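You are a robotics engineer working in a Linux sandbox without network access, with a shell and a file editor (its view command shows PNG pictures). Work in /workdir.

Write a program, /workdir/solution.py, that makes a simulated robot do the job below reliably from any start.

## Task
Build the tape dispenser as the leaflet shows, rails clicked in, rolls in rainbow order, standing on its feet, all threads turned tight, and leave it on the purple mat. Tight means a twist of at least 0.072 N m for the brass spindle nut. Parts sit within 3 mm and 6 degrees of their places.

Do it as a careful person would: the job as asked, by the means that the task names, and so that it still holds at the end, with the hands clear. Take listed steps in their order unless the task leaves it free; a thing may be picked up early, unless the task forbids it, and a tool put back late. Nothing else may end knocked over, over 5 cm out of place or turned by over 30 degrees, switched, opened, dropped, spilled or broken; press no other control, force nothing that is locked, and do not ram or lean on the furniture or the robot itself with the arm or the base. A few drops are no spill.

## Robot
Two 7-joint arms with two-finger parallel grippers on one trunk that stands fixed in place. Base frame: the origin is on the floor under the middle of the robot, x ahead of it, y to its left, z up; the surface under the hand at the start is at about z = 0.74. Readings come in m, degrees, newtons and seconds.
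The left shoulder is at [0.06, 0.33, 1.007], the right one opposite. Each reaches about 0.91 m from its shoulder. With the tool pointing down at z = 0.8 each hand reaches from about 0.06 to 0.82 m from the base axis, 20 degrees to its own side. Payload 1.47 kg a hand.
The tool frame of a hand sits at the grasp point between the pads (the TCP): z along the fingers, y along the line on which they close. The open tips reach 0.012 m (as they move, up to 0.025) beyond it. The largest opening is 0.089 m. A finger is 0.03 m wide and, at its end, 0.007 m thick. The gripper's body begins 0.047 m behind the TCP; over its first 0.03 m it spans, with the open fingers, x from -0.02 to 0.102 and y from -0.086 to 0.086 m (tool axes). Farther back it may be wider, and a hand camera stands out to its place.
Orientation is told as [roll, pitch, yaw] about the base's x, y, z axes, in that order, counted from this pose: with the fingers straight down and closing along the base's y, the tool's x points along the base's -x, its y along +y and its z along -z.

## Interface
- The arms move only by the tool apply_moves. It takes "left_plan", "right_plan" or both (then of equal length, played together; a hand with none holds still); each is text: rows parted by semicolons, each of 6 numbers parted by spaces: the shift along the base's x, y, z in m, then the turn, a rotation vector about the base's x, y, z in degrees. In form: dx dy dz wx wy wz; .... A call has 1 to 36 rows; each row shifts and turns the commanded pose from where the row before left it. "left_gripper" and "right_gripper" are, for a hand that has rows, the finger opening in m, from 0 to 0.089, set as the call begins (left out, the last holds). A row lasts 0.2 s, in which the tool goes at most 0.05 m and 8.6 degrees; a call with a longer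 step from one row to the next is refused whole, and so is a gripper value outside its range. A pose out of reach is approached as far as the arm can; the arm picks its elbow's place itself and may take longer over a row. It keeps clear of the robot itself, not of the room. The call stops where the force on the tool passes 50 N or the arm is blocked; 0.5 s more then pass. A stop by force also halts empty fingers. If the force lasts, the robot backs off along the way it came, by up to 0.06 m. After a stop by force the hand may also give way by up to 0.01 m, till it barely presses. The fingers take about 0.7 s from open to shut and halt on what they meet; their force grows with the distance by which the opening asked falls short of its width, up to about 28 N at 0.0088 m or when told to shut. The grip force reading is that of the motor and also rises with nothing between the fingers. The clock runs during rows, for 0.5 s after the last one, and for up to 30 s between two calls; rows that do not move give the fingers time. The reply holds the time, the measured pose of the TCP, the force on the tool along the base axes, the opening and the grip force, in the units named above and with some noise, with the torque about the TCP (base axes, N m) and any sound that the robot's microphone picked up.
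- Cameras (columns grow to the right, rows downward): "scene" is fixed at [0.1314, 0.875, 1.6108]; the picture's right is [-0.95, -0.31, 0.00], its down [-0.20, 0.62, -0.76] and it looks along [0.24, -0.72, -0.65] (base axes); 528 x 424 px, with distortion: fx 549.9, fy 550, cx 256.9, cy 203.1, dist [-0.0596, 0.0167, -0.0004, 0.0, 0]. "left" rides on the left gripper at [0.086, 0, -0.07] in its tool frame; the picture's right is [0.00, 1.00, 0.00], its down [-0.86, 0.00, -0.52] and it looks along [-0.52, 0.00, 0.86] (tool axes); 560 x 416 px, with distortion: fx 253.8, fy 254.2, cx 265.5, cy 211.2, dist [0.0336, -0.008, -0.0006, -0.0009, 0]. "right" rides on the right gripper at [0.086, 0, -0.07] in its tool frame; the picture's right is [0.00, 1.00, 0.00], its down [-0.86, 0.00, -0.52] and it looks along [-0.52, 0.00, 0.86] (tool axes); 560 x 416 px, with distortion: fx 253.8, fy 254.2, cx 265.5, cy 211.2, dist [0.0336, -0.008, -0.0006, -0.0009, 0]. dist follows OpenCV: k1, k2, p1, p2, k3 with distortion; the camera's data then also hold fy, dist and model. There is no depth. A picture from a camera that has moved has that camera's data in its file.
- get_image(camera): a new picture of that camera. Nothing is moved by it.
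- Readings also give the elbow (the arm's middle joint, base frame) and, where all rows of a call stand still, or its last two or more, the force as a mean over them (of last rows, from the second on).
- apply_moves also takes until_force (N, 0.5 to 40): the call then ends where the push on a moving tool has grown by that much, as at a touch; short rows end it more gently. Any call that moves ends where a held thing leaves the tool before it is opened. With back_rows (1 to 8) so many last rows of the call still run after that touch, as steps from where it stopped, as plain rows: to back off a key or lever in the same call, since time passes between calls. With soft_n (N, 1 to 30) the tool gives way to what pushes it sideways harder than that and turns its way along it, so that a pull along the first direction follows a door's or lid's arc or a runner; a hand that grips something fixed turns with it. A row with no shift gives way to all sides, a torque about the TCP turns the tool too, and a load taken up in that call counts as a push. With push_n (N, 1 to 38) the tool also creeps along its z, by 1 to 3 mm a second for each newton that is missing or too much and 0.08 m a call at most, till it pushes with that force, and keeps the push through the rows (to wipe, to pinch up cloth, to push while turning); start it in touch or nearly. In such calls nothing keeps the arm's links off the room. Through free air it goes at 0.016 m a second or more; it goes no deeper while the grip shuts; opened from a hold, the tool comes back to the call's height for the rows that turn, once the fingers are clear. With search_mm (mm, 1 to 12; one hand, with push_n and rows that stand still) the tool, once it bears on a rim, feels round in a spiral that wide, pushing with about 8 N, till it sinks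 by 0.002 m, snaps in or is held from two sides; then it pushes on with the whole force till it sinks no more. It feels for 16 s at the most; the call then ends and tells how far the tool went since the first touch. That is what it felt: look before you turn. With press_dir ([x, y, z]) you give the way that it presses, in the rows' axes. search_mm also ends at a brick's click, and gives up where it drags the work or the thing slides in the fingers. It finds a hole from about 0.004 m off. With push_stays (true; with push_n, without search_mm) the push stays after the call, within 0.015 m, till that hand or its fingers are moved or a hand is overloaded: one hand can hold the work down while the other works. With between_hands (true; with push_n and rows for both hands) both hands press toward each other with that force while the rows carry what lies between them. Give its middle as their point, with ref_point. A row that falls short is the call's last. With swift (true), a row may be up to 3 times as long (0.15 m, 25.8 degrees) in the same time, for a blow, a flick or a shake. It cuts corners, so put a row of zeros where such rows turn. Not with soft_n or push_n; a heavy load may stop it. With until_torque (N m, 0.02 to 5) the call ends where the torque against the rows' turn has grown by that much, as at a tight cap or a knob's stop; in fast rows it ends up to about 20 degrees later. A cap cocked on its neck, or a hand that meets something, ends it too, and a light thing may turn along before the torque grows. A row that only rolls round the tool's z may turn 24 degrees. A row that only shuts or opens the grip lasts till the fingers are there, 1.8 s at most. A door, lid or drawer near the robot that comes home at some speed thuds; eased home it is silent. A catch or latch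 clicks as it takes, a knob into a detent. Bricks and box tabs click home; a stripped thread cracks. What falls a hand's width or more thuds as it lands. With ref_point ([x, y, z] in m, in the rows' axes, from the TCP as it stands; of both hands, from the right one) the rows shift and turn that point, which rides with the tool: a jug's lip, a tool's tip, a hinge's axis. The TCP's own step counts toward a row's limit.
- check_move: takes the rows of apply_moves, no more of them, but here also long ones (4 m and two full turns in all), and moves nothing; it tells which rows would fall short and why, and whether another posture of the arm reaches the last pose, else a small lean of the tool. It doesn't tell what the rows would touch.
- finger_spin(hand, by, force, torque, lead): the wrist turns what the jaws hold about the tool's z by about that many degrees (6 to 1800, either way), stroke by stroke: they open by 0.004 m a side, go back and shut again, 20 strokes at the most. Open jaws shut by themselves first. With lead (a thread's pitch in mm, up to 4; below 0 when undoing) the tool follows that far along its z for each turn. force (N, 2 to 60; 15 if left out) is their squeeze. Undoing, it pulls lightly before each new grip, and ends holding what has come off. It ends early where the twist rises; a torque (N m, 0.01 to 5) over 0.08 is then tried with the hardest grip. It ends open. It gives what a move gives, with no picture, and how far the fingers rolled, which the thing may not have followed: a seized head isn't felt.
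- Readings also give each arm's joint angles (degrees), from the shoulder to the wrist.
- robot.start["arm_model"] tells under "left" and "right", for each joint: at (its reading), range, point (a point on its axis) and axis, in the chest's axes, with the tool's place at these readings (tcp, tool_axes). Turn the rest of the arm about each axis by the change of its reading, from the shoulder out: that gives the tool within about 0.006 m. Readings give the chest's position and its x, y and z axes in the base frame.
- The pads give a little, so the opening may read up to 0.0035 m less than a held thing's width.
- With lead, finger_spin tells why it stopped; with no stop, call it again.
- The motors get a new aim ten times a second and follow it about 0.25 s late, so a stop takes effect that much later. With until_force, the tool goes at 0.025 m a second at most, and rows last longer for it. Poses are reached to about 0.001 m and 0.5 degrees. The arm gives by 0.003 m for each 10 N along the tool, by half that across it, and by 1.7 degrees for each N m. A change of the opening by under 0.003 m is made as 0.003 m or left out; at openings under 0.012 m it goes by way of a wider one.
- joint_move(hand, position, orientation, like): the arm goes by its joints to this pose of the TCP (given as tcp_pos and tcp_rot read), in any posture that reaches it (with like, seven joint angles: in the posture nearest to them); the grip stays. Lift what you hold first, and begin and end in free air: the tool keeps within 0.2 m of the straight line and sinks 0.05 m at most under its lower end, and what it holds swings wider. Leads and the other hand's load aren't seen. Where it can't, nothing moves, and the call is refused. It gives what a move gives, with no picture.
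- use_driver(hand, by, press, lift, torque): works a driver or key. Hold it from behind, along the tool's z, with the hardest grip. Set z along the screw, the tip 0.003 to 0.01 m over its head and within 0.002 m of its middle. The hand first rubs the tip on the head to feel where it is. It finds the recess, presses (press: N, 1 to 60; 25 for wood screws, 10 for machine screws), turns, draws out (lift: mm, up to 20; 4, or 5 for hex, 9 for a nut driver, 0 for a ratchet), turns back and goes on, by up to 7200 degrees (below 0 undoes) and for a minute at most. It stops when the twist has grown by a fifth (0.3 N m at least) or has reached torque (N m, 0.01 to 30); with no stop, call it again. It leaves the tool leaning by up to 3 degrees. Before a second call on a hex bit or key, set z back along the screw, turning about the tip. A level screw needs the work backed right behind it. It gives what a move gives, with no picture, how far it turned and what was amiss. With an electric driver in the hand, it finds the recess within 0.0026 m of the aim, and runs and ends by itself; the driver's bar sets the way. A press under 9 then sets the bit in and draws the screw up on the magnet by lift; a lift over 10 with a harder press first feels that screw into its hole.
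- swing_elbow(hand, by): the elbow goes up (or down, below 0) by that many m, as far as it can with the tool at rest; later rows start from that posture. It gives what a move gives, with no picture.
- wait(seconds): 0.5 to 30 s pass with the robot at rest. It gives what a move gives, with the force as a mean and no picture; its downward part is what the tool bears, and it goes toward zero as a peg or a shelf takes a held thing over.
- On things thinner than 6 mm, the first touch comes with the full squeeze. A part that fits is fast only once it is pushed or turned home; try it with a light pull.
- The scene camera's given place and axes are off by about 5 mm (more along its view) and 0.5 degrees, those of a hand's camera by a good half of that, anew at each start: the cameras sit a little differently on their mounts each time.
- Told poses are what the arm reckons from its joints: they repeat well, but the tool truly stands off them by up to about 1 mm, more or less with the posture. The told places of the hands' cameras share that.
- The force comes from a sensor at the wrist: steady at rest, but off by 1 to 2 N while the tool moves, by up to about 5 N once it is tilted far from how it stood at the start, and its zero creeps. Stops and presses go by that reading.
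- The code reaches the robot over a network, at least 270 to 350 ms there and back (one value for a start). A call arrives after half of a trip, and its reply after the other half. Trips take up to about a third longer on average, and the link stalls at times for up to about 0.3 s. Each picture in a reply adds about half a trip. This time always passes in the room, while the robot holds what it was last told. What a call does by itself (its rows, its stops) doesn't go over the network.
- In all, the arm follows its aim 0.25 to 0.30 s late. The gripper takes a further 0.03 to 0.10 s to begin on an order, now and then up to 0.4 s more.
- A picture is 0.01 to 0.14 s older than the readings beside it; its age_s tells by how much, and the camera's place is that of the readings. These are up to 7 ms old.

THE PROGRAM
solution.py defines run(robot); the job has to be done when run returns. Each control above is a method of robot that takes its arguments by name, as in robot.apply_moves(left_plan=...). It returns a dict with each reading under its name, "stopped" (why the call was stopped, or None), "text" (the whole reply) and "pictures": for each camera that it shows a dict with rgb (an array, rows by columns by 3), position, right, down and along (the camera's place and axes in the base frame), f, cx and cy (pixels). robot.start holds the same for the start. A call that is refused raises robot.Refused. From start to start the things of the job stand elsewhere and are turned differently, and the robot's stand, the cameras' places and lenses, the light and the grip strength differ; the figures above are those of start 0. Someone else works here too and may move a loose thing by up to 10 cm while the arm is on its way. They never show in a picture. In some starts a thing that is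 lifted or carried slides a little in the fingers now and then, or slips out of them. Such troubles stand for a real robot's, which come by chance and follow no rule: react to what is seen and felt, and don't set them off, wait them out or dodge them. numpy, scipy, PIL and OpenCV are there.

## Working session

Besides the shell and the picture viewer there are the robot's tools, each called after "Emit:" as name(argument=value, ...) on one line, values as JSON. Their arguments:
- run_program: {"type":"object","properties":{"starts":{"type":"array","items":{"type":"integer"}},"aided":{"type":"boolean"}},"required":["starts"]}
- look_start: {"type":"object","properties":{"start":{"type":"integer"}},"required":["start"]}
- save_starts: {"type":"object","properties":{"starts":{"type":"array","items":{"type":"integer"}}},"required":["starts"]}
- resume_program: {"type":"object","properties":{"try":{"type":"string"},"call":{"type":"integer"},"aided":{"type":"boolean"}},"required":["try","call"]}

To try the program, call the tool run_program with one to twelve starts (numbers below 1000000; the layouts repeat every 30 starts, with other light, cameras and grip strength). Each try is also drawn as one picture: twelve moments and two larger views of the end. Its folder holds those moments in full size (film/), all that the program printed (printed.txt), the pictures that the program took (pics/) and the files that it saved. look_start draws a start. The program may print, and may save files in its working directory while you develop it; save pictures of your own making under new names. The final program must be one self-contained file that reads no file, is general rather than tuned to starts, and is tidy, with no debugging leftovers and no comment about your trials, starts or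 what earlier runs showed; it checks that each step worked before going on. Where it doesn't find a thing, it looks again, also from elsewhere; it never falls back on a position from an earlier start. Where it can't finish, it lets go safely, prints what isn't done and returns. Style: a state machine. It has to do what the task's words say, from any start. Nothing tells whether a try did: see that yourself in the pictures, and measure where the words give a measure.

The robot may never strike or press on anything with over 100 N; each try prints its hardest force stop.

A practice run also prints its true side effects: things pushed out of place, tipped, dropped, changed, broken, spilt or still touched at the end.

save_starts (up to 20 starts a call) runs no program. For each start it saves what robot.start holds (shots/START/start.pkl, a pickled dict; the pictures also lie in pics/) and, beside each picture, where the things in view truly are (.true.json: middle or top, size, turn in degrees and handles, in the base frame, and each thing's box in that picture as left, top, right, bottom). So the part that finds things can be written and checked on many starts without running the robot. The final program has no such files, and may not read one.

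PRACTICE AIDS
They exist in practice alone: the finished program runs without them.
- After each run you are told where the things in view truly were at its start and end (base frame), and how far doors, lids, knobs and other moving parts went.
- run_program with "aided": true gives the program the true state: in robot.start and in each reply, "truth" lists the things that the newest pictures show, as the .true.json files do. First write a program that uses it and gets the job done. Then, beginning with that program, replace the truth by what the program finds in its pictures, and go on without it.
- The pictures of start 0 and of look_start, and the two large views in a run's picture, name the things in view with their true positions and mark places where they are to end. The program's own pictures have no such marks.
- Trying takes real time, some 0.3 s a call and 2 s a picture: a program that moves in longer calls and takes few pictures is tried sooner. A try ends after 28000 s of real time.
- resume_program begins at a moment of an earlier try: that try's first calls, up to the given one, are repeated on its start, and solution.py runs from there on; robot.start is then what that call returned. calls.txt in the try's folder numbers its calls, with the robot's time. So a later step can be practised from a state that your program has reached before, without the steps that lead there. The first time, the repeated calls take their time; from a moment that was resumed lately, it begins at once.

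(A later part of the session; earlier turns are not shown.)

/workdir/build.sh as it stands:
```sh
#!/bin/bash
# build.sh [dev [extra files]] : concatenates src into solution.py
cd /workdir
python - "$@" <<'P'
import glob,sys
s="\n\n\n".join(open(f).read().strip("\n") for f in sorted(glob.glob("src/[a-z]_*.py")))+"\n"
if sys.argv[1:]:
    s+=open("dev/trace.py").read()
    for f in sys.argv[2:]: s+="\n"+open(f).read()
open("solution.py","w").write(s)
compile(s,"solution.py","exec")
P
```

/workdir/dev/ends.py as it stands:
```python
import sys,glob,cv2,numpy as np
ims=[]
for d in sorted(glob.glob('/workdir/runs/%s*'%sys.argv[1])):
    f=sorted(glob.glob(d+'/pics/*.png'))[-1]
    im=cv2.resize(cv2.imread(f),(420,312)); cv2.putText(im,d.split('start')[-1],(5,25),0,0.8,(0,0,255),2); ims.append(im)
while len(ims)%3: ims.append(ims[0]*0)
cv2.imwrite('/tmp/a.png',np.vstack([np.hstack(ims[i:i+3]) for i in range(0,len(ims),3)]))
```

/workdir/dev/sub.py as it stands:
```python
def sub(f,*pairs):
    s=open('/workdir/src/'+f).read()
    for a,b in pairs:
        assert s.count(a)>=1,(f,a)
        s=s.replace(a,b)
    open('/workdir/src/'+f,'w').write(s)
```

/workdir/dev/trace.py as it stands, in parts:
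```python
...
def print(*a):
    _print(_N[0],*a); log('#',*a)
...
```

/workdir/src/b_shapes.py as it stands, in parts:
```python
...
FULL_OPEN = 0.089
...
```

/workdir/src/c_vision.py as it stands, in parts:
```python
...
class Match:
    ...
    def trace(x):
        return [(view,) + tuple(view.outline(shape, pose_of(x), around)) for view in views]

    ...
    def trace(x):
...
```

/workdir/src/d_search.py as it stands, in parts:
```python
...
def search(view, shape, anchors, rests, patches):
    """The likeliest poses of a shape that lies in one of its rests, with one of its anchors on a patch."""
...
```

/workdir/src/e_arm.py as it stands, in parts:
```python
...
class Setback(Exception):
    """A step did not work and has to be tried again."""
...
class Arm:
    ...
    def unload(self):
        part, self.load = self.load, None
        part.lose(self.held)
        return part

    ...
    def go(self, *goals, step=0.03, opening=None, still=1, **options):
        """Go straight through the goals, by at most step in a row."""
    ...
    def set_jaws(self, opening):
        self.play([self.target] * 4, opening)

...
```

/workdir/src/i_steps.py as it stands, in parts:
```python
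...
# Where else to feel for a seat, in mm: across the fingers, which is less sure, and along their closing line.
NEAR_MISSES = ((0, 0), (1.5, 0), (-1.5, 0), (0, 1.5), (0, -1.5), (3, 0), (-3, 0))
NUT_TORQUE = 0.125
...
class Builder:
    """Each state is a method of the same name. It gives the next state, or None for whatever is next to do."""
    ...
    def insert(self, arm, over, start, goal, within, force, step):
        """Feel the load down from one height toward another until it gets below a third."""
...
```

```bash
cd /workdir && dev/sum.sh 034 | cut -c1-170 && python dev/ends.py 034 && awk '/^18[0-9] /{p=1} p{print substr($0,1,190)} /^221 /{exit}' runs/034_start70/trace.txt | head -70
```

```text
## 034_start66
  6 settle black roll True 0.71  [0.4517 0.1009 0.752 ]
  110 settle green roll True 0.00 0.76 raw 0.00 moved [  3.1 -65.3   0. ]
  states 39 dithers [0, 0, 0, 0, 0, 0, 0, 0, 0, 1, 2] # Done: the dispenser stands on its feet on the mat.  266 t610 cpu 25
## 034_start67
  6 settle black roll True 0.73  [0.4886 0.1053 0.752 ]
  66 settle red roll True 0.00 0.82 raw 0.00 moved [-49.6  24.1   0. ]
  124 settle green roll True 0.75 raw 0.75 moved [-2.4  0.7  0. ]
  147 # Setback: the teal roll slipped out of the fingers.
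  175 # Setback: the blue roll slipped out of the fingers.
  194 settle frame True 0.75 raw 0.75 moved [-0.1  0.3  0. ]
  210 settle frame True 0.71 raw 0.71 moved [-0.2  0.1  0. ]
  250 # Setback: the nut slipped out of the fingers.
  states 54 dithers [1, 0, 0, 0, 0, 0, 0, 0, 0, 0, 0, 3, 0, 2] # Done: the dispenser stands on its feet on the mat.  336 t736 cpu 30
## 034_start68
  103    LOSE yellow roll
  103 # Setback: the yellow roll is not where it was.
  132 gauge green roll 0.89 0.96 0.97 0.96 0.35 0.37 168 [ 1.8  0.  -1.7] [0.  0.5 0. ]
  states 44 dithers [0, 0, 0, 0, 0, 0, 0, 0, 0, 0, 2] # Done: the dispenser stands on its feet on the mat.  289 t667 cpu 28
## 034_start69
  6 settle black roll True 0.70  [0.4476 0.1719 0.752 ]
  37 # Setback: the second rail slipped out of the fingers.
  60 settle second rail True 0.75 0.82 0.82 raw 0.82 moved [ 0.4 -0.1  0. ]
  states 46 dithers [0, 0, 0, 0, 0, 0, 0, 0, 0, 0, 2, 2] # Done: the dispenser stands on its feet on the mat.  305 t702 cpu 33
## 034_start70
  58    LOSE red roll
  58 # Setback: the red roll is not where it was.
  213 # Setback: the end plate does not go on.
  215 gauge end plate 0.48 1.00 0.60 1.00 1.00 0.64 108 [ 0.1 -0.   5. ] [-0.  -1.2 -0.2]
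  221 settle frame True 0.73 raw 0.73 moved [ 0.6 -0.1  0. ]
  states 45 dithers [0, 0, 0, 0, 0, 0, 0, 0, 0, 7, 1, 2] # Done: the dispenser stands on its feet on the mat.  301 t666 cpu 23
## 034_start71
  6 settle black roll True 0.73  [0.5737 0.0499 0.752 ]
  167 settle frame True 0.75 raw 0.75 moved [-0.2  0.1  0. ]
  169 settle purple roll True 0.75 raw 0.75 moved [-0.5  0.3  0. ]
  177 gauge purple roll 0.79 0.79 0.79 0.78 0.78 0.48 168 [0.4 0.1 0. ] [ 0. -0. -0.]
  185 settle frame True 0.75 raw 0.75 moved [0.2 0.  0. ]
  states 41 dithers [0, 0, 0, 0, 0, 0, 1, 0, 0, 3, 2] # Done: the dispenser stands on its feet on the mat.  292 t698 cpu 22
## 034_start72
  210 # Setback: the end plate slipped out of the fingers.
  248 # Setback: the nut slipped out of the fingers.
  states 50 dithers [0, 0, 0, 0, 0, 0, 0, 0, 0, 0, 1, 0, 2] # Done: the dispenser stands on its feet on the mat.  334 t738 cpu 28
## 034_start73
  6 settle black roll True 0.73  [0.553  0.0562 0.752 ]
  169    LOSE purple roll
  169 # Setback: the purple roll is not where it was.
  states 44 dithers [0, 0, 0, 0, 0, 0, 0, 0, 0, 3, 2] # Done: the dispenser stands on its feet on the mat.  291 t658 cpu 20
180 t341 apply r 10 {'right_gripper': 0.07} [0.3912, -0.423, 0.9349] [-0.1, 0.0, 178.3] F [-0.2, 0.0, -0.6] T [0.01, -0.05, 0.0] w 0.07 0.1 q [-115, 65, 118, 140, -53, 87, 32]  
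181 LOOK right None 
   settle end plate True 0.97 raw 0.97 moved [-0.5 -0.9  0. ] 
182 t344 apply r 6 {} [0.3908, -0.4233, 0.8118] [-0.1, 0.0, 178.8] F [0.0, -0.3, -0.1] T [0.05, -0.03, -0.01] w 0.07 0.1 q [-112, 65, 97, 148, -71, 73, 35]  
183 LOOK right None 
   settle end plate True 0.96 raw 0.96 moved [-0.4  0.4  0. ] 
184 t345 apply r 1 {} [0.3909, -0.4235, 0.8118] [-0.1, 0.0, 178.8] F [-0.1, -0.3, 0.1] T [0.05, -0.03, -0.01] w 0.07 0.1 q [-112, 65, 97, 148, -71, 73, 35]  
185 t348 apply r 7 {'until_force': 8} [0.3903, -0.4237, 0.7761] [-0.1, 0.0, 178.8] F [0.0, 0.1, 0.4] T [0.0, -0.01, 0.0] w 0.07 0.0 q [-110, 65, 90, 148, -76, 69, 37]  
186 t350 apply r 4 {'right_gripper': 0.0} [0.3903, -0.4237, 0.7763] [-0.1, 0.0, 178.8] F [0.1, -0.1, 0.4] T [0.02, -0.01, 0.0] w 0.0541 27.4 q [-110, 65, 90, 148, -76, 69, 37]  
187 t351 apply r 2 {} [0.3905, -0.4236, 0.787] [-0.2, 0.0, 178.8] F [-0.2, 0.0, -0.4] T [0.01, -0.05, -0.01] w 0.0541 27.9 q [-110, 65, 92, 148, -75, 70, 36]  
== FIT after call 187 t351 cpu 17
188 t355 apply r 16 {} [0.2802, -0.2026, 0.9329] [0.3, 0.0, 150.0] F [0.1, -0.2, -0.5] T [0.03, -0.01, 0.0] w 0.0541 28.1 q [-105, 56, 142, 157, -32, 75, 90]  
189 LOOK right end plate 
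   gauge end plate 1.00 0.99 0.72 0.99 0.99 0.43 108 [-0.2  0.   0.3] [-0.1  0.   0. ] 
   settle frame True 0.84 raw 0.84 moved [0.2 0.3 0. ] 
190 t357 apply r 4 {} [0.32, -0.2251, 0.9255] [-0.1, 0.2, 150.0] F [-0.2, -0.1, -0.4] T [0.02, -0.06, -0.01] w 0.0541 28.2 q [-105, 53, 134, 154, -37, 73, 85]  
191 t358 apply r 2 {} [0.3198, -0.225, 0.9115] [-0.1, 0.2, 150.1] F [-0.1, -0.1, -0.1] T [0.03, -0.04, 0.0] w 0.0541 28.0 q [-105, 52, 132, 155, -38, 71, 85]  
192 t360 apply r 2 {} [0.3198, -0.225, 0.9115] [-0.1, 0.2, 150.0] F [-0.1, 0.0, -0.2] T [0.02, -0.04, -0.01] w 0.0541 28.1 q [-105, 52, 132, 155, -38, 71, 85]  
193 t361 apply r 2 {} [0.319, -0.2242, 0.9115] [-0.1, 0.2, 150.1] F [0.1, -0.2, -0.4] T [0.04, -0.01, -0.01] w 0.0541 27.5 q [-105, 52, 132, 155, -38, 70, 86]  
194 t364 apply r 12 {'until_force': 5} [0.3193, -0.2242, 0.9012] [-0.1, 0.2, 150.1] F [-0.6, 0.6, 0.4] T [-0.03, -0.03, -0.01] w 0.0541 28.0 q [-105, 52, 131, 156, -40, 69, 86] stopped in ro
195 t365 apply r 3 {} [0.3186, -0.2246, 0.9119] [-0.1, 0.2, 150.0] F [-0.3, -0.1, -0.5] T [0.02, -0.07, -0.01] w 0.0541 27.9 q [-105, 53, 132, 155, -38, 71, 86]  
196 t366 apply r 2 {} [0.3208, -0.225, 0.9116] [-0.1, 0.2, 150.0] F [-0.4, -0.3, -0.5] T [0.06, -0.08, -0.01] w 0.0541 28.2 q [-105, 52, 132, 155, -39, 71, 86]  
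197 t368 apply r 12 {'until_force': 5} [0.32, -0.2246, 0.9107] [-0.1, 0.2, 150.1] F [-0.7, 0.1, 0.3] T [0.03, -0.01, 0.0] w 0.0541 28.6 q [-105, 52, 132, 155, -39, 70, 86] stopped in row 4 (
198 t369 apply r 1 {} [0.3206, -0.2256, 0.9118] [-0.1, 0.2, 150.0] F [-0.1, -0.2, -0.7] T [0.05, -0.03, 0.0] w 0.0541 28.3 q [-105, 52, 132, 155, -39, 71, 86]  
199 t370 apply r 2 {} [0.3178, -0.2237, 0.9115] [-0.1, 0.2, 150.1] F [-0.1, -0.2, -0.5] T [0.04, -0.04, -0.01] w 0.0541 27.8 q [-105, 53, 133, 155, -38, 71, 86]  
200 t373 apply r 12 {'until_force': 5} [0.318, -0.2236, 0.901] [0.0, 0.3, 150.0] F [-0.1, -0.3, 0.3] T [-0.05, -0.12, -0.01] w 0.0541 27.7 q [-105, 52, 131, 156, -40, 69, 86] stopped in row 
201 t375 apply r 3 {} [0.3174, -0.2239, 0.9111] [-0.1, 0.2, 150.1] F [-0.3, -0.1, -0.8] T [0.03, -0.07, 0.0] w 0.0541 28.4 q [-105, 53, 132, 156, -39, 71, 86]  
202 t376 apply r 2 {} [0.3198, -0.2234, 0.9112] [-0.1, 0.2, 150.0] F [-0.2, -0.2, -0.4] T [0.04, -0.06, -0.01] w 0.0541 27.4 q [-105, 52, 132, 155, -39, 71, 86]  
203 t378 apply r 12 {'until_force': 5} [0.3194, -0.2236, 0.9108] [-0.1, 0.2, 150.0] F [0.0, 0.2, -0.3] T [-0.02, -0.02, -0.01] w 0.0541 28.2 q [-105, 52, 132, 155, -39, 71, 86] stopped in ro
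204 t378 apply r 1 {} [0.3195, -0.2238, 0.9118] [-0.1, 0.2, 150.0] F [-0.1, 0.1, -0.4] T [0.0, -0.04, -0.01] w 0.0541 27.6 q [-105, 52, 132, 155, -39, 71, 86]  
205 t380 apply r 2 {} [0.3181, -0.2256, 0.9116] [-0.1, 0.2, 150.1] F [0.0, 0.1, 0.0] T [0.01, -0.05, -0.01] w 0.0541 27.7 q [-105, 53, 132, 155, -39, 71, 86]  
206 t381 apply r 12 {'until_force': 5} [0.3185, -0.2254, 0.911] [-0.1, 0.2, 150.0] F [-0.4, 0.3, 0.0] T [0.04, -0.11, 0.0] w 0.0541 28.4 q [-105, 53, 132, 155, -39, 71, 86] stopped in row 4 
207 t382 apply r 1 {} [0.3177, -0.2259, 0.9116] [-0.1, 0.2, 150.1] F [0.3, 0.1, 0.2] T [0.03, -0.01, -0.01] w 0.0541 27.4 q [-105, 53, 132, 156, -39, 71, 86]  
208 t384 apply r 2 {} [0.321, -0.226, 0.9119] [-0.1, 0.1, 150.0] F [-0.9, 0.3, 0.8] T [0.09, 0.0, -0.01] w 0.0541 28.0 q [-105, 53, 132, 155, -39, 71, 86]  
209 t385 apply r 12 {'until_force': 5} [0.321, -0.2253, 0.9118] [-0.1, 0.2, 150.1] F [-0.9, 0.0, 0.4] T [0.0, -0.04, 0.0] w 0.0541 27.8 q [-105, 53, 132, 155, -39, 71, 86] stopped in row 3 (
210 t386 apply r 1 {} [0.3212, -0.2263, 0.9123] [-0.1, 0.1, 150.0] F [-0.8, 0.8, 0.5] T [0.01, -0.02, 0.0] w 0.0541 27.4 q [-105, 53, 132, 155, -39, 71, 86]  
211 t387 apply r 2 {} [0.3167, -0.2226, 0.9116] [-0.1, 0.2, 150.0] F [0.7, -0.4, 0.1] T [0.02, -0.05, -0.02] w 0.0541 28.2 q [-105, 53, 133, 156, -39, 71, 86]  
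212 t389 apply r 12 {'until_force': 5} [0.3167, -0.2225, 0.9102] [-0.1, 0.2, 150.1] F [-0.2, 0.0, -0.6] T [0.01, -0.05, -0.01] w 0.0541 28.1 q [-105, 53, 132, 156, -39, 71, 86] stopped in ro
213 t390 apply r 1 {} [0.3165, -0.2233, 0.9125] [-0.1, 0.2, 150.0] F [-0.4, 0.0, -0.6] T [0.0, -0.08, -0.01] w 0.0541 27.5 q [-105, 53, 133, 156, -39, 71, 86]  
# Setback: the end plate does not go on.
== RECOVER after call 213 t390 cpu 17
== FIT after call 213 t390 cpu 17
214 t392 apply r 6 {} [0.2794, -0.2023, 0.9333] [0.0, -0.2, 150.5] F [-0.2, -0.2, -0.3] T [0.05, -0.06, -0.01] w 0.0541 28.2 q [-103, 57, 140, 157, -33, 76, 91]  
215 LOOK right end plate 
   gauge end plate 0.48 1.00 0.60 1.00 1.00 0.64 108 [ 0.1 -0.   5. ] [-0.  -1.2 -0.2] 
   settle frame True 0.79 raw 0.79 moved [-2.5  1.4  0. ] 
216 t394 apply r 4 {} [0.3164, -0.2227, 0.9299] [0.0, 1.1, 151.1] F [-0.4, -0.2, -0.4] T [0.04, -0.09, -0.01] w 0.0541 28.0 q [-104, 55, 135, 154, -38, 75, 86]  
217 t395 apply r 2 {} [0.3161, -0.2225, 0.9161] [0.0, 1.1, 151.1] F [-0.4, -0.4, -0.3] T [0.06, -0.08, -0.01] w 0.0541 27.9 q [-105, 54, 134, 155, -39, 72, 86]  
218 t399 apply r 12 {'until_force': 5} [0.3162, -0.2224, 0.9005] [0.0, 1.1, 151.1] F [-0.4, -0.1, 0.2] T [0.02, -0.07, -0.01] w 0.0541 27.7 q [-105, 52, 132, 157, -41, 69, 86] stopped in row
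219 t401 apply r 4 {'right_gripper': 0.0701} [0.3162, -0.2224, 0.9005] [0.0, 1.1, 151.1] F [-0.4, -0.2, 0.0] T [0.03, -0.08, -0.01] w 0.07 0.0 q [-105, 52, 132, 157, -41, 69, 86]  
== CONFIRM after call 219 t401 cpu 17
220 t403 apply r 5 {} [0.3173, -0.22, 0.947] [-0.1, -0.2, 151.1] F [-0.5, -0.1, -0.2] T [0.02, -0.09, 0.0] w 0.07 0.0 q [-103, 54, 136, 151, -35, 77, 85]  
221 LOOK right None 
```

View /tmp/a.png

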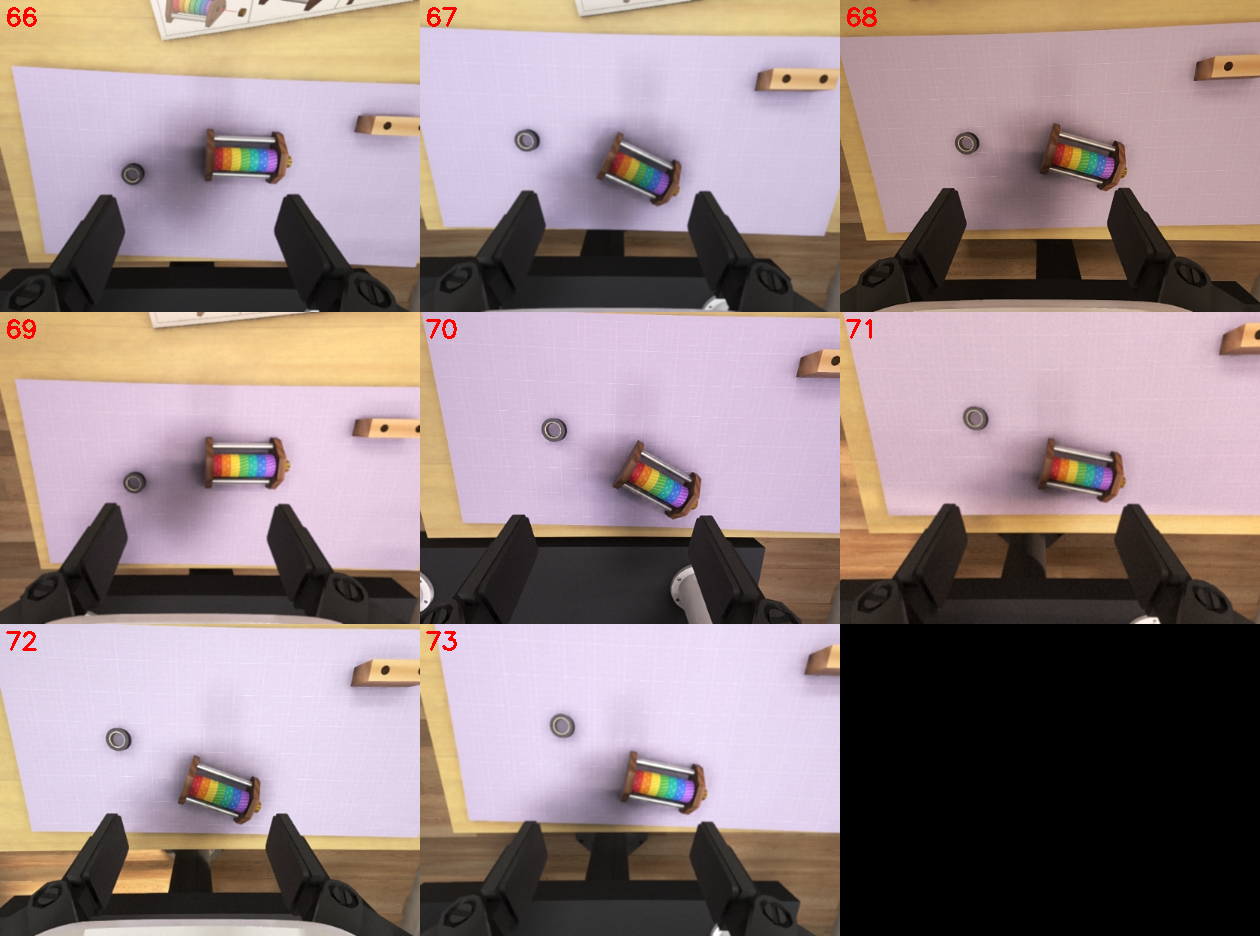

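```bash
cd /workdir && python - <<'E'
import glob,re
for d in sorted(glob.glob('runs/03[34]*')):
    T=open(d+'/trace.txt').read()
    for seg in T.split('\n== '):
        if seg.startswith('FIT') and 'gauge end plate' in seg:
            print(d[-2:], re.search(r'gauge end plate.*',seg).group(0)[16:], re.search(r'settle frame.*',seg).group(0)[18:])
            for l in seg.split('\n'):
                if 'until_force' in l or 'gripper' in l: print('     ',re.sub(r' q \[.*?\]','',l)[:150].replace("{'until_force': 5}",'UF').replace('apply','')[:125], 'STOP' if 'stopped' in l else '')
E
```

```text
60 1.00 1.00 1.00 1.00 1.00 0.58 108 [-0.3  0.1  0.2] [-0.1  0.1  0.3]  0.72 raw 0.72 moved [0.3 0.2 0. ] 
      187 t366  r 12 UF [0.3901, -0.1938, 0.9073] [-0.3, 0.0, 143.3] F [-0.7, 0.2, -0.2] T [0.03, -0.01, 0.0] w 0.054 27.8 stopped  STOP
      190 t371  r 12 UF [0.3909, -0.1947, 0.9084] [-0.3, 0.0, 143.3] F [-0.6, 0.0, 0.1] T [0.02, -0.02, 0.0] w 0.054 27.8 stopped i STOP
      194 t378  r 12 UF [0.3879, -0.1935, 0.8969] [-0.3, 0.0, 143.3] F [-0.4, 0.2, 0.1] T [-0.03, -0.06, 0.01] w 0.054 27.8 stopped STOP
      195 t380  r 4 {'right_gripper': 0.07} [0.3879, -0.1935, 0.8969] [-0.3, 0.0, 143.3] F [-0.5, 0.1, -0.1] T [0.0, -0.07, 0.01] w 
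61 1.00 1.00 1.00 1.00 1.00 0.55 108 [-0.5  0.   0.4] [-0.1  0.1 -0.1]  0.81 raw 0.81 moved [0.1 0.2 0. ] 
      193 t394  r 12 UF [0.3376, -0.1835, 0.8974] [0.0, 0.1, 153.8] F [-1.3, -0.3, 4.8] T [0.02, -0.02, -0.01] w 0.054 27.6   
      194 t397  r 4 {'right_gripper': 0.07} [0.3375, -0.1835, 0.8974] [0.1, 0.1, 153.8] F [-0.1, 0.1, 0.4] T [-0.01, -0.03, -0.01]  
62 0.99 0.99 0.99 0.99 0.99 0.39 108 [-0.1  0.   0.1] [ 0. -0.  0.]  0.77 raw 0.77 moved [1.  1.7 0. ] 
      201 t409  r 12 UF [0.4491, -0.1027, 0.896] [0.1, -0.1, 147.5] F [-0.7, -0.4, 0.4] T [0.05, -0.09, 0.01] w 0.0541 28.1 stopped STOP
      202 t411  r 4 {'right_gripper': 0.0701} [0.4491, -0.1027, 0.896] [0.1, -0.1, 147.5] F [-0.5, -0.5, 0.2] T [0.08, -0.08, 0.01] 
63 0.98 0.99 0.99 0.99 0.97 0.30 107 [-0.5  0.   0.2] [0.  0.1 0. ]  0.82 raw 0.82 moved [-0.3  0.3  0. ] 
      219 t417  r 12 UF [0.4182, -0.1218, 0.8952] [0.3, -0.2, 164.4] F [0.0, 0.1, 0.3] T [0.03, 0.0, 0.0] w 0.0541 28.1 stopped in  STOP
      220 t419  r 4 {'right_gripper': 0.0701} [0.4182, -0.1218, 0.8951] [0.3, -0.3, 164.4] F [0.2, 0.0, 0.1] T [0.03, 0.03, 0.0] w  
64 0.99 0.99 0.99 0.99 0.99 0.54 106 [-0.5  0.1  0.1] [-0.   0.  -0.2]  0.65 raw 0.65 moved [-0.1 -0.5  0. ] 
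      186 t367  r 12 UF [0.4497, -0.0151, 0.9073] [-0.2, -0.1, 180.0] F [-0.2, 0.3, 0.3] T [-0.04, 0.07, -0.01] w 0.0539 28.3 stopp STOP
      189 t372  r 12 UF [0.4508, -0.0149, 0.9077] [-0.2, -0.1, -180.0] F [0.1, 0.1, 0.4] T [-0.05, 0.12, 0.0] w 0.0539 27.4 stopped STOP
      192 t378  r 12 UF [0.4482, -0.0153, 0.8963] [-0.2, 0.0, 180.0] F [0.5, 0.2, 0.6] T [-0.03, 0.08, -0.01] w 0.0539 27.8 stopped STOP
      193 t380  r 4 {'right_gripper': 0.0699} [0.4482, -0.0153, 0.8963] [-0.2, 0.0, 180.0] F [0.4, -0.1, 0.5] T [0.01, 0.06, -0.01] 
65 1.00 0.99 0.99 0.99 0.99 0.50 105 [-0.4  0.1  0.1] [-0.1 -0.1 -0.3]  0.80 raw 0.80 moved [ 0.4 -0.2  0. ] 
      180 t358  r 12 UF [0.4398, -0.0425, 0.8959] [-0.1, -0.1, 177.0] F [-0.2, 0.1, 0.2] T [-0.04, 0.04, 0.02] w 0.0541 27.8 stoppe STOP
      181 t360  r 4 {'right_gripper': 0.0701} [0.4399, -0.0425, 0.8959] [-0.1, -0.1, 177.0] F [0.2, 0.1, -0.1] T [-0.02, 0.02, 0.02 
66 1.00 1.00 1.00 1.00 1.00 0.53 108 [-0.2  0.1  0.4] [-0.1 -0.   0. ]  0.82 raw 0.82 moved [-0.2  0.5  0. ] 
      189 t366  r 12 UF [0.4826, -0.1085, 0.8962] [0.1, -0.2, 178.4] F [-0.6, 0.3, 0.5] T [-0.08, -0.03, 0.0] w 0.0539 27.9 stopped STOP
      190 t368  r 4 {'right_gripper': 0.0699} [0.4826, -0.1085, 0.8962] [0.1, -0.2, 178.4] F [-0.2, 0.8, 0.1] T [-0.13, -0.04, 0.0] 
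67 1.00 1.00 1.00 0.99 1.00 0.20 108 [-0.   0.1 -0.4] [ 0.1 -0.1  0. ]  0.86 raw 0.86 moved [0.5 1.1 0. ] 
      224 t423  r 12 UF [0.4266, -0.1022, 0.9064] [0.1, -0.1, 152.3] F [-0.5, -0.5, 0.4] T [0.07, 0.01, -0.01] w 0.0541 28.4 stoppe STOP
      227 t428  r 12 UF [0.4278, -0.1028, 0.9075] [0.0, -0.1, 152.3] F [-0.3, -0.4, 0.5] T [0.09, -0.02, 0.0] w 0.0541 27.7 stopped STOP
      230 t433  r 12 UF [0.4254, -0.102, 0.8964] [0.1, -0.1, 152.3] F [0.0, -0.6, 0.6] T [0.07, -0.03, -0.01] w 0.0541 28.1 stopped STOP
      231 t435  r 4 {'right_gripper': 0.0701} [0.4254, -0.102, 0.8964] [0.0, -0.1, 152.3] F [-0.1, -0.4, 0.2] T [0.06, -0.03, 0.0]  
68 0.99 0.97 0.97 0.98 0.98 0.45 108 [-0.3  0.1  0. ] [-0. -0. -0.]  0.80 raw 0.80 moved [ 0.9 -0.   0. ] 
      205 t410  r 12 UF [0.528, -0.0132, 0.8968] [0.0, 0.3, 164.8] F [-0.6, -0.4, 3.6] T [-0.01, 0.13, 0.01] w 0.0538 28.1   
      206 t412  r 4 {'right_gripper': 0.0698} [0.5281, -0.0134, 0.8942] [0.0, 0.3, 164.8] F [0.1, 0.0, 0.1] T [0.02, 0.02, -0.01] w 
69 1.00 1.00 1.00 1.00 1.00 0.58 107 [ 0.   0.1 -0.1] [0.  0.  0.3]  0.87 raw 0.87 moved [-1.1  0.4  0. ] 
      213 t436  r 12 UF [0.4855, -0.0354, 0.9061] [-0.2, 0.0, 179.7] F [-1.1, 0.0, 0.7] T [-0.07, -0.1, 0.0] w 0.0539 27.8 stopped  STOP
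      216 t440  r 12 UF [0.4865, -0.0351, 0.907] [-0.2, 0.0, 179.7] F [-1.3, 0.3, 0.6] T [-0.08, -0.12, 0.0] w 0.0539 27.6 stopped  STOP
      219 t446  r 12 UF [0.4841, -0.0357, 0.8961] [-0.2, 0.0, 179.6] F [-0.6, -0.4, 3.8] T [-0.15, -0.08, 0.0] w 0.0539 27.4   
      220 t448  r 4 {'right_gripper': 0.0699} [0.4839, -0.0357, 0.8933] [-0.2, 0.0, 179.9] F [-1.0, 0.8, 0.3] T [-0.11, -0.15, -0.0 
70 1.00 0.99 0.72 0.99 0.99 0.43 108 [-0.2  0.   0.3] [-0.1  0.   0. ]  0.84 raw 0.84 moved [0.2 0.3 0. ] 
      194 t364  r 12 UF [0.3193, -0.2242, 0.9012] [-0.1, 0.2, 150.1] F [-0.6, 0.6, 0.4] T [-0.03, -0.03, -0.01] w 0.0541 28.0 stopp STOP
      197 t368  r 12 UF [0.32, -0.2246, 0.9107] [-0.1, 0.2, 150.1] F [-0.7, 0.1, 0.3] T [0.03, -0.01, 0.0] w 0.0541 28.6 stopped in STOP
      200 t373  r 12 UF [0.318, -0.2236, 0.901] [0.0, 0.3, 150.0] F [-0.1, -0.3, 0.3] T [-0.05, -0.12, -0.01] w 0.0541 27.7 stopped STOP
      203 t378  r 12 UF [0.3194, -0.2236, 0.9108] [-0.1, 0.2, 150.0] F [0.0, 0.2, -0.3] T [-0.02, -0.02, -0.01] w 0.0541 28.2 stopp STOP
      206 t381  r 12 UF [0.3185, -0.2254, 0.911] [-0.1, 0.2, 150.0] F [-0.4, 0.3, 0.0] T [0.04, -0.11, 0.0] w 0.0541 28.4 stopped i STOP
      209 t385  r 12 UF [0.321, -0.2253, 0.9118] [-0.1, 0.2, 150.1] F [-0.9, 0.0, 0.4] T [0.0, -0.04, 0.0] w 0.0541 27.8 stopped in STOP
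      212 t389  r 12 UF [0.3167, -0.2225, 0.9102] [-0.1, 0.2, 150.1] F [-0.2, 0.0, -0.6] T [0.01, -0.05, -0.01] w 0.0541 28.1 stopp STOP
70 0.48 1.00 0.60 1.00 1.00 0.64 108 [ 0.1 -0.   5. ] [-0.  -1.2 -0.2]  0.79 raw 0.79 moved [-2.5  1.4  0. ] 
      218 t399  r 12 UF [0.3162, -0.2224, 0.9005] [0.0, 1.1, 151.1] F [-0.4, -0.1, 0.2] T [0.02, -0.07, -0.01] w 0.0541 27.7 stoppe STOP
      219 t401  r 4 {'right_gripper': 0.0701} [0.3162, -0.2224, 0.9005] [0.0, 1.1, 151.1] F [-0.4, -0.2, 0.0] T [0.03, -0.08, -0.01 
71 1.00 1.00 1.00 1.00 0.99 0.47 108 [-0.4  0.1 -0.3] [-0.1 -0.   0. ]  0.84 raw 0.84 moved [1.3 1.3 0. ] 
      200 t407  r 12 UF [0.4793, -0.1332, 0.906] [0.1, 0.1, 167.6] F [-0.2, -0.3, 0.1] T [-0.03, 0.01, 0.0] w 0.054 27.9 stopped in STOP
      203 t411  r 12 UF [0.4804, -0.1332, 0.9071] [0.1, 0.1, 167.6] F [-0.2, 0.0, -0.2] T [-0.01, 0.05, -0.01] w 0.054 27.6 stopped STOP
      206 t417  r 12 UF [0.4778, -0.1333, 0.896] [0.1, 0.1, 167.6] F [0.3, -0.1, -0.2] T [0.0, 0.02, -0.01] w 0.054 27.7 stopped in STOP
      207 t419  r 4 {'right_gripper': 0.07} [0.4778, -0.1332, 0.8959] [0.1, 0.1, 167.6] F [0.3, -0.1, -0.3] T [0.01, 0.03, -0.02] w 
72 0.99 1.00 1.00 1.00 1.00 0.26 108 [-0.5  0.   0.6] [-0.   0.2  0.3]  0.83 raw 0.83 moved [ 0.4 -0.2  0. ] 
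      228 t436  r 12 UF [0.4782, -0.0733, 0.896] [0.1, -0.3, 159.3] F [-0.4, -0.1, 0.4] T [0.01, 0.01, 0.01] w 0.054 27.7 stopped i STOP
      229 t438  r 4 {'right_gripper': 0.07} [0.4782, -0.0732, 0.896] [0.0, -0.3, 159.3] F [0.2, -0.2, -0.1] T [0.05, 0.04, 0.01] w  
73 0.98 0.97 0.98 0.97 0.54 0.27 107 [-1.4  0.1 -0.3] [-0.  0.  0.]  0.84 raw 0.84 moved [0.5 0.1 0. ] 
      202 t401  r 12 UF [0.4491, -0.1242, 0.9063] [0.2, 0.1, 166.8] F [-0.7, 0.5, 0.3] T [-0.11, -0.02, 0.01] w 0.054 28.1 stopped  STOP
      205 t405  r 12 UF [0.4509, -0.1248, 0.9079] [0.2, 0.1, 166.8] F [-0.8, 0.5, 0.1] T [-0.07, -0.02, 0.01] w 0.054 27.6 stopped  STOP
      210 t414  r 12 UF [0.4474, -0.1243, 0.8961] [0.2, 0.1, 166.8] F [0.7, 0.4, 0.6] T [-0.08, -0.03, 0.01] w 0.054 27.4 stopped i STOP
      211 t416  r 4 {'right_gripper': 0.07} [0.4462, -0.1246, 0.8963] [0.2, 0.1, 166.8] F [0.1, 0.6, 0.3] T [-0.08, 0.01, 0.0] w 0. 
```

```bash
cd /workdir && cat dev/drop.py; echo ------; cat dev/d5.py; echo -----; cat dev/mkstate.py; echo ----; cat dev/sub.py; echo; cat dev/pv.py; grep -h "slipped" runs/0[12]*/printed.txt runs/03*/printed.txt | sed 's/^[0-9]* //' | sort | uniq -c
```

```text
# ---- dev: lets go of parts on purpose, to exercise the recovery
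ANY=[False]; _rng=np.random.default_rng(5); DROPS={}; STOP_AFTER=[None]
_route=Hands.route
def _r(self,arm,goal,opening=None):
    if arm.load and DROPS.get(arm.load.name) and (ANY[0] or any(f.name=='fit' for f in _tb.extract_stack())):
        frac=DROPS[arm.load.name].pop(0)
        if frac is not None:
            def cut(*path,**kw):
                del arm.go
                k=max(1,int(round(min(frac,1)*len(path)))); arm.go(*path[:k],**kw)
                if frac>1: arm.go(arm.target.shifted(arm.load.standoff*(frac-1)*turn(EZ*side_of(arm.target.R))@EX))
                if frac>0.7: arm.go(arm.target.shifted(np.r_[_rng.normal(0,0.003,2),0]))
                print('DROP',arm.load.name,'%.2f'%frac,arm.held.p)
                for w in(min(arm.width+0.03,FULL_OPEN),None,0.0):
                    arm.link.call('apply_moves',**{arm.hand+'_plan':';'.join(['0 0 %f 0 0 0'%(0.008 if w is None and arm.load in _B[0].table.rails else 0)]*4)},**({} if w is None else {arm.hand+'_gripper':w}))
                arm.target=arm.pose; arm.check_load()
            arm.go=cut
    return _route(self,arm,goal,opening)
Hands.route=_r
_attach=Table.attach
class _Stop(Exception): pass
def _a(self,part):
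    _attach(self,part)
    if part.name==STOP_AFTER[0]: raise _Stop
Table.attach=_a
_run=run
def run(robot):
    plan(np.random.default_rng(int(abs(sum(robot.start['left_tcp_pos']))*1e4)))
    try: _run(robot)
    except _Stop: pass
------
MOST_VISITS=25
def plan(rng):
    DROPS['end plate']=[1.3,1.6,1.85,2.0,1.15]
    STOP_AFTER[0]='end plate'
-----
# mkstate.py RUN N : writes dev/_state.py with restore(robot) for resume_program at call N (a state boundary sNNN.pkl)
import pickle,glob,sys,os,numpy as np
run,n=sys.argv[1],int(sys.argv[2]); R=glob.glob('/workdir/runs/%s*'%run)[0]
f=R+'/s%03d.pkl'%n
if not os.path.exists(f): f=R+'/v%03d.pkl'%n
d=pickle.load(open(f,'rb'))
def plain(x):
    if isinstance(x,dict): return {k:plain(v) for k,v in x.items()}
    if isinstance(x,(tuple,list)): return [plain(v) for v in x]
    if isinstance(x,np.ndarray): return np.round(x.astype(float),8).tolist()
    if isinstance(x,np.generic): return x.item()
    return x
model=pickle.load(open(R+'/start.pkl','rb'))['arm_model']
open('/workdir/dev/_state.py','w').write('''
_ST=%r
_MODEL=%r
def restore(robot):
    robot.start['arm_model']=_MODEL
    _N[0]=%d
    b=Builder(robot); t=b.table; t.mat=np.array(_ST['mat'],np.float32)
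    P=lambda x: x and Pose(*x)
    names={p.name:p for p in t.parts}; b.approved=P(_ST['approved'])
    for k in _ST['fitted']: t.attach(names[k])
    for p in t.parts: p.pose=P(_ST['parts'][p.name]); p.last_seen=P(_ST['seen'][p.name]); p.stray=p.name in _ST['stray']
    t.racked={p:o for p,o in t.racked.items() if p.name in _ST['racked']}
    for a in b.hands.arms:
        s=_ST['arms'][a.hand]
        a.mount,a.tuned,a.load,a.grip,a.bracing,a.target=P(s['mount']),s['tuned'],s['load'] and names[s['load']],P(s['grip']),s['bracing'],P(s['target'])
        a.span=s['span']
        if a.load: a.load.held=True
    return b
def run(robot):
    restore(robot).run(State[%r])
'''%(plain(d['state']),plain(model),n,d.get('next','recover').upper()))
print(d.get('next'))
----
def sub(f,*pairs):
    s=open('/workdir/src/'+f).read()
    for a,b in pairs:
        assert s.count(a)>=1,(f,a)
        s=s.replace(a,b)
    open('/workdir/src/'+f,'w').write(s)

import pickle,glob,json,os,sys,time
for _f in sorted(glob.glob('/workdir/src/[a-z]_*.py')): exec(compile(open(_f).read(),_f,'exec'))
np.set_printoptions(precision=4,suppress=True,linewidth=170)
NOM=Pose((0.086,0,-0.07),Rotation.from_matrix(np.array([[0,1,0],[-0.8563,0,-0.5165],[-0.5165,0,0.8563]]).T).as_matrix())
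def toolof(L,h): return Pose(L[h+'_tcp_pos'],Rotation.from_euler('xyz',L[h+'_tcp_rot'],degrees=True).as_matrix()@TOOL_DOWN)
def load(run,i,mount=NOM):
    d=pickle.load(open(f'/workdir/runs/{run}/v%02d.pkl'%i,'rb')); h=d['cam']
    v=View(d['pic'],toolof(d['last'],h),d['last'][h+'_width'],mount); v.rgb=d['pic']['rgb']; v.d=d; return v
def startview(s,h):
    d=pickle.load(open(f'/workdir/shots/{s}/start.pkl','rb'))
    v=View(d['pictures'][h],toolof(d,h),d[h+'_width'],NOM); v.rgb=d['pictures'][h]['rgb']; return v
def mstr(m):
    e=NOM.inverse()@m; return '%s %s'%(np.round(e.p*1000,2),np.round(rotvec_of(e.R),2))
def draw(v,items,s=2,box=None,gamma=1.0,free=None):
    im=(255*(v.rgb[:,:,::-1]/255.)**gamma).astype(np.uint8)
    im[~v.free]=(im[~v.free]*0.8+(0,0,40)).astype(np.uint8)
    im=cv2.resize(im,None,fx=s,fy=s,interpolation=cv2.INTER_CUBIC)
    for shape,pose in items:
        for u in v.outline(shape,pose,free=free)[1]: cv2.circle(im,tuple(np.round((u[:2]+.5)*s-.5).astype(int)),0 if s<3 else 1,(0,255,0),-1)
    if box: im=im[int(box[1]*s):int(box[3]*s),int(box[0]*s):int(box[2]*s)]
    return im
def tile(ims,cols,out='/tmp/a.png'):
    ims=list(ims)
    while len(ims)%cols: ims.append(ims[0]*0)
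    cv2.imwrite(out,np.vstack([np.hstack(ims[i:i+cols]) for i in range(0,len(ims),cols)]))
def rundir(run):
    return glob.glob('/workdir/runs/%s*'%run)[0] if not os.path.isdir('/workdir/runs/'+run) else '/workdir/runs/'+run
def looks(run): return [int(f[-7:-4]) for f in sorted(glob.glob(rundir(run)+'/v???.pkl'))]
def table_of(st):
    t=Table(); t.mat=np.array(st['mat'],np.float32); P=lambda x: x and Pose(*x)
    names={p.name:p for p in t.parts}
    for k in st['fitted']: t.to_fit.remove(names[k]); t.frame.attach(names[k])
    for p in t.parts: p.pose=P(st['parts'][p.name]); p.last_seen=P(st['seen'][p.name]); p.stray=p.name in st.get('stray',())
    t.racked={p:o for p,o in t.racked.items() if p.name in st['racked']}
    t.names=names
    return t
def shot(run,n):
    R=rundir(run); d=pickle.load(open(R+'/v%03d.pkl'%n,'rb'))
    pngs=sorted((f for f in glob.glob(R+'/pics/*.png') if not os.path.basename(f).startswith('000_')),key=lambda f:int(os.path.basename(f).split('_')[0]))
    pngs=pngs[-len(looks(run)):]
    rgb=cv2.imread(pngs[looks(run).index(n)])[:,:,::-1].copy()
    a=d['state']['arms'][d['hand']]
    v=View(dict(d['pic'],rgb=rgb),Pose(*d['tool']),d['width'],Pose(*a['mount'])); v.rgb=rgb; v.d=d
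    v.table=table_of(d['state']); v.load=a['load'] and v.table.names[a['load']]; v.grip=a['load'] and Pose(*a['grip'])
    if v.load: v.load.held=True
    return v
def dots(v,outs,s=2,box=None,gamma=1.0):
    im=draw(v,[],s,None,gamma)
    for o in outs:
        if len(o[0]):
            dist,st=v.edges(o[1],o[2],o[3],1.5)
            for u,dd,ss in zip(o[1],dist,st): cv2.circle(im,tuple(np.round((u[:2]+.5)*s-.5).astype(int)),1,(0,255,0) if abs(dd)<.8 and ss>.008 else (0,0,255),-1)
    if box: im=im[int(box[1]*s):int(box[3]*s),int(box[0]*s):int(box[2]*s)]
    return im
      6 Setback: the blue roll slipped out of the fingers.
      9 Setback: the end plate slipped out of the fingers.
     10 Setback: the first rail slipped out of the fingers.
      3 Setback: the green roll slipped out of the fingers.
     23 Setback: the nut slipped out of the fingers.
      3 Setback: the orange roll slipped out of the fingers.
      5 Setback: the purple roll slipped out of the fingers.
      4 Setback: the red roll slipped out of the fingers.
      8 Setback: the second rail slipped out of the fingers.
      5 Setback: the teal roll slipped out of the fingers.
      4 Setback: the yellow roll slipped out of the fingers.
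      1 the nut slipped out of the fingers
```

```bash
cd /workdir && for r in 033_start60 034_start67 034_start69 034_start72; do echo "## $r"; grep -B3 -A1 "slipped" runs/$r/trace.txt | sed 's/ q \[[^]]*\]//' | cut -c1-420; done
```

```text
## 033_start60
213 t419 apply r 2 {} [0.4033, -0.4769, 0.791] [-0.4, 0.0, -74.6] F [-0.2, -0.1, -0.2] T [0.01, -0.02, 0.0] w 0.022 27.9  
== FIT after call 213 t419 cpu 16
214 t422 apply r 17 {} [0.405, -0.3366, 0.8832] [-0.1, 0.1, -48.4] F [-0.4, 0.0, -0.2] T [-0.01, -0.06, 0.0] w 0.0 21.6 stopped in row 8 (right hand): the held thing left the tool; the commanded pose is now the measured one 
# Setback: the nut slipped out of the fingers.
== RECOVER after call 214 t422 cpu 16
## 034_start67
146 t283 apply l 2 {} [0.5709, 0.1036, 0.7906] [0.0, 0.2, 180.0] F [0.0, 0.2, -0.5] T [-0.03, 0.0, 0.0] w 0.04 27.7  
== FIT after call 146 t283 cpu 11
147 t286 apply l 16 {} [0.4852, -0.0045, 0.8736] [-0.2, 0.3, 163.4] F [0.2, 0.0, -0.1] T [-0.01, 0.04, -0.01] w 0.0 22.3 stopped in row 8 (left hand): the held thing left the tool; the commanded pose is now the measured one 
# Setback: the teal roll slipped out of the fingers.
== RECOVER after call 147 t286 cpu 11
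--
174 t332 apply l 2 {} [0.4891, 0.2451, 0.7923] [0.1, 0.0, -164.9] F [0.3, -0.2, -0.3] T [0.02, 0.03, -0.01] w 0.0387 28.0  
== FIT after call 174 t332 cpu 13
175 t334 apply l 20 {} [0.459, 0.1057, 0.8151] [-0.2, 0.1, 176.6] F [0.3, 0.3, -0.6] T [-0.05, 0.06, -0.01] w 0.0 20.5 stopped in row 8 (left hand): the held thing left the tool; the commanded pose is now the measured one 
# Setback: the blue roll slipped out of the fingers.
== RECOVER after call 175 t334 cpu 14
--
249 t474 apply r 2 {} [0.4771, -0.4002, 0.7894] [-0.1, 0.1, -60.3] F [0.0, -0.4, -0.4] T [0.05, 0.0, 0.0] w 0.0211 28.2  
== FIT after call 249 t474 cpu 18
250 t477 apply r 17 {} [0.4597, -0.2642, 0.8555] [0.2, -0.2, -44.4] F [-0.1, -0.3, 0.0] T [0.03, -0.03, 0.0] w 0.0 21.5 stopped in row 8 (right hand): the held thing left the tool; the commanded pose is now the measured one 
# Setback: the nut slipped out of the fingers.
== RECOVER after call 250 t477 cpu 19
## 034_start69
36 t78 apply r 2 {} [0.5507, -0.3117, 0.8768] [0.0, -0.1, -15.0] F [0.0, 0.1, 0.3] T [-0.02, 0.0, 0.0] w 0.0117 27.7  
== FIT after call 36 t78 cpu 3
37 t81 apply r 17 {} [0.5056, -0.1952, 0.888] [-0.3, 0.0, -1.7] F [-0.2, 0.0, 0.2] T [0.0, -0.03, 0.0] w 0.0 22.7 stopped in row 8 (right hand): the held thing left the tool; the commanded pose is now the measured one 
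# Setback: the second rail slipped out of the fingers.
== RECOVER after call 37 t81 cpu 4
## 034_start72
209 t394 apply r 2 {} [0.5576, -0.2758, 0.787] [0.1, 0.0, 179.2] F [-0.4, -0.3, -0.9] T [0.05, -0.05, 0.01] w 0.054 27.7  
== FIT after call 209 t394 cpu 13
210 t396 apply r 16 {} [0.5233, -0.215, 0.8436] [0.3, -0.1, 173.2] F [0.3, -0.2, -0.5] T [0.05, 0.04, 0.01] w 0.0 22.2 stopped in row 5 (right hand): the held thing left the tool; the commanded pose is now the measured one 
# Setback: the end plate slipped out of the fingers.
== RECOVER after call 210 t396 cpu 13
--
247 t477 apply r 2 {} [0.5644, -0.3915, 0.7938] [0.2, 0.0, -44.8] F [0.3, 0.0, -0.5] T [0.02, 0.05, 0.01] w 0.0215 27.9  
== FIT after call 247 t477 cpu 21
248 t480 apply r 18 {} [0.5354, -0.2634, 0.8187] [-0.3, -0.1, -32.5] F [0.2, -0.1, -0.4] T [0.02, 0.05, 0.01] w 0.0 21.7 stopped in row 8 (right hand): the held thing left the tool; the commanded pose is now the measured one 
# Setback: the nut slipped out of the fingers.
== RECOVER after call 248 t480 cpu 22
```

```bash
cd /workdir && python - <<'E'
import sys; sys.path.insert(0,'dev')
from sub import sub
sub('i_steps.py',("NEAR_MISSES = ((0, 0), (1.5, 0), (-1.5, 0), (0, 1.5), (0, -1.5), (3, 0), (-3, 0))","NEAR_MISSES = ((0, 0), (-1.5, 0), (1.5, 0), (0, 1.5), (0, -1.5), (-3, 0), (3, 0))"))
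E
cat > dev/d6.py <<'E'
# drops the dispenser while it is tipped
_ANGLES=[2,4,6,9,13]
_stand=Builder.stand
def _s(self):
    arm=self.left
    if _ANGLES:
        k=_ANGLES.pop(0)
        def cut(*path,**kw):
            del arm.go
            arm.go(*path[:k+1],**kw); print('DROP at',5*k)
            arm.set_jaws(FULL_OPEN); arm.set_jaws(FULL_OPEN)
            raise Setback(f"the {arm.unload().name} slipped out of the fingers")
        park=self.hands.park
        park(self.right); arm.go=cut
    return _stand(self)
Builder.stand=_s
E
grep "^== STAND" runs/033_start61/trace.txt runs/034_start71/trace.txt; python dev/mkstate.py 033_start61 $(grep "^== STAND" runs/033_start61/trace.txt | awk '{print $5}') && ./build.sh dev dev/_state.py dev/d6.py; tail -22 runs/033_start61/trace.txt | cut -c1-170; tail -16 runs/033_start61/calls.txt | cut -c1-120
```

```text
runs/033_start61/trace.txt:== STAND after call 268 t628 cpu 17
runs/034_start71/trace.txt:== STAND after call 284 t676 cpu 16
stand
263 t619 apply r 4 {} [0.3391, -0.181, 0.9183] [0.2, 0.1, -27.5] F [-0.2, -0.1, 0.1] T [-0.02, -0.02, 0.07] w 0.022 27.7 q [27, -27, 1, 151, 1, 56, -125]  
264 t620 apply r 4 {} [0.339, -0.181, 0.9183] [0.2, 0.1, -28.6] F [-0.1, -0.2, 0.2] T [0.07, -0.14, 0.05] w 0.022 27.7 q [27, -27, 1, 151, 1, 56, -124]  
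265 t622 apply r 4 {} [0.339, -0.181, 0.9183] [0.2, 0.1, -29.4] F [-0.3, -0.3, 0.1] T [0.05, -0.07, 0.11] w 0.022 27.9 q [27, -27, 1, 151, 1, 56, -123]  
266 t624 apply r 4 {} [0.339, -0.181, 0.9183] [0.2, 0.1, -30.5] F [0.1, -0.3, 0.3] T [0.08, -0.1, 0.12] w 0.022 28.1 q [27, -27, 1, 151, 1, 56, -122]  
# The nut is on.
267 t626 apply r 4 {'right_gripper': 0.034} [0.3392, -0.1808, 0.9188] [0.2, 0.1, -30.5] F [-0.1, -0.1, 0.1] T [0.0, -0.05, -0.03] w 0.0336 0.1 q [27, -27, 1, 151, 1, 56, 
268 t628 apply r 5 {} [0.339, -0.181, 0.9788] [0.2, 0.1, -30.5] F [-0.2, -0.3, 0.0] T [0.04, -0.05, -0.03] w 0.0336 0.1 q [27, -31, 1, 144, 1, 67, -122]  
== STAND after call 268 t628 cpu 17
269 t633 apply r 22 {} [0.3297, -0.4621, 1.0] [0.0, 0.1, 179.6] F [-0.2, -0.1, 0.0] T [0.01, -0.05, -0.03] w 0.0336 0.1 q [-25, -35, -1, 143, -1, 72, -25]  
270 t638 apply l 20 {} [0.3298, -0.2002, 0.7814] [-0.4, 22.8, -115.7] F [-0.1, -1.2, -2.7] T [0.16, -0.01, 0.03] w 0.0768 27.8 q [88, 54, -28, 74, 6, 72, 128]  
271 t640 apply l 5 {'until_force': 4} [0.3297, -0.2008, 0.778] [-0.6, 23.2, -115.8] F [-0.4, -1.4, 0.0] T [0.19, -0.05, 0.01] w 0.0768 28.1 q [87, 54, -28, 73, 6, 73, 128
272 t642 apply l 4 {'left_gripper': 0.089} [0.3298, -0.2007, 0.778] [-1.0, 22.8, -116.0] F [0.1, -1.4, -0.3] T [0.22, 0.01, 0.05] w 0.0884 0.1 q [87, 54, -28, 73, 6, 73, 
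273 t644 apply l 5 {} [0.3207, -0.2219, 0.8331] [-1.0, 22.8, -116.0] F [-0.2, -1.2, -0.3] T [0.2, -0.04, 0.02] w 0.0884 0.0 q [86, 54, -28, 63, 6, 82, 129]  
274 t646 apply l 4 {} [0.321, -0.2212, 0.8637] [0.4, 0.3, -115.7] F [0.4, -1.3, -0.3] T [0.19, 0.06, 0.01] w 0.0884 0.0 q [84, 35, -24, 89, 15, 59, 120]  
== SURVEY after call 274 t646 cpu 17
275 t652 apply l 24 {} [0.3305, 0.4628, 0.9997] [0.5, 0.0, -179.9] F [0.3, -1.3, -0.2] T [0.2, 0.04, 0.0] w 0.0884 0.2 q [53, -70, -49, 138, -46, 99, 22]  
276 t655 apply r 14 {'right_gripper': 0.089} [0.3801, -0.1142, 1.0196] [0.1, 17.1, 179.9] F [-0.1, -0.1, 0.2] T [0.02, -0.03, -0.05] w 0.0888 0.1 q [-11, -40, 42, 139, 20
277 LOOK right None 
   settle frame True 0.94 0.94 0.93  [ 0.3683 -0.1185  0.782 ] 
== INSPECT after call 277 t655 cpu 20
278 t663 apply r 14 {} [0.3296, -0.4617, 1.0004] [-0.1, 0.2, 179.8] F [-0.3, 0.0, 0.1] T [0.0, -0.06, -0.02] w 0.0888 0.1 q [-23, -35, -2, 143, -1, 72, -24]  
# Done: the dispenser stands on its feet on the mat.
263 618.8 s apply_moves
264 620.5 s apply_moves
265 622.2 s apply_moves
266 623.9 s apply_moves
267 625.8 s apply_moves
268 627.8 s apply_moves
269 633.3 s apply_moves
270 638.2 s apply_moves
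271 640.0 s apply_moves
272 642.0 s apply_moves
273 644.0 s apply_moves
274 645.8 s apply_moves
275 651.5 s apply_moves
276 655.2 s apply_moves
277 655.6 s get_image
278 662.7 s apply_moves
```

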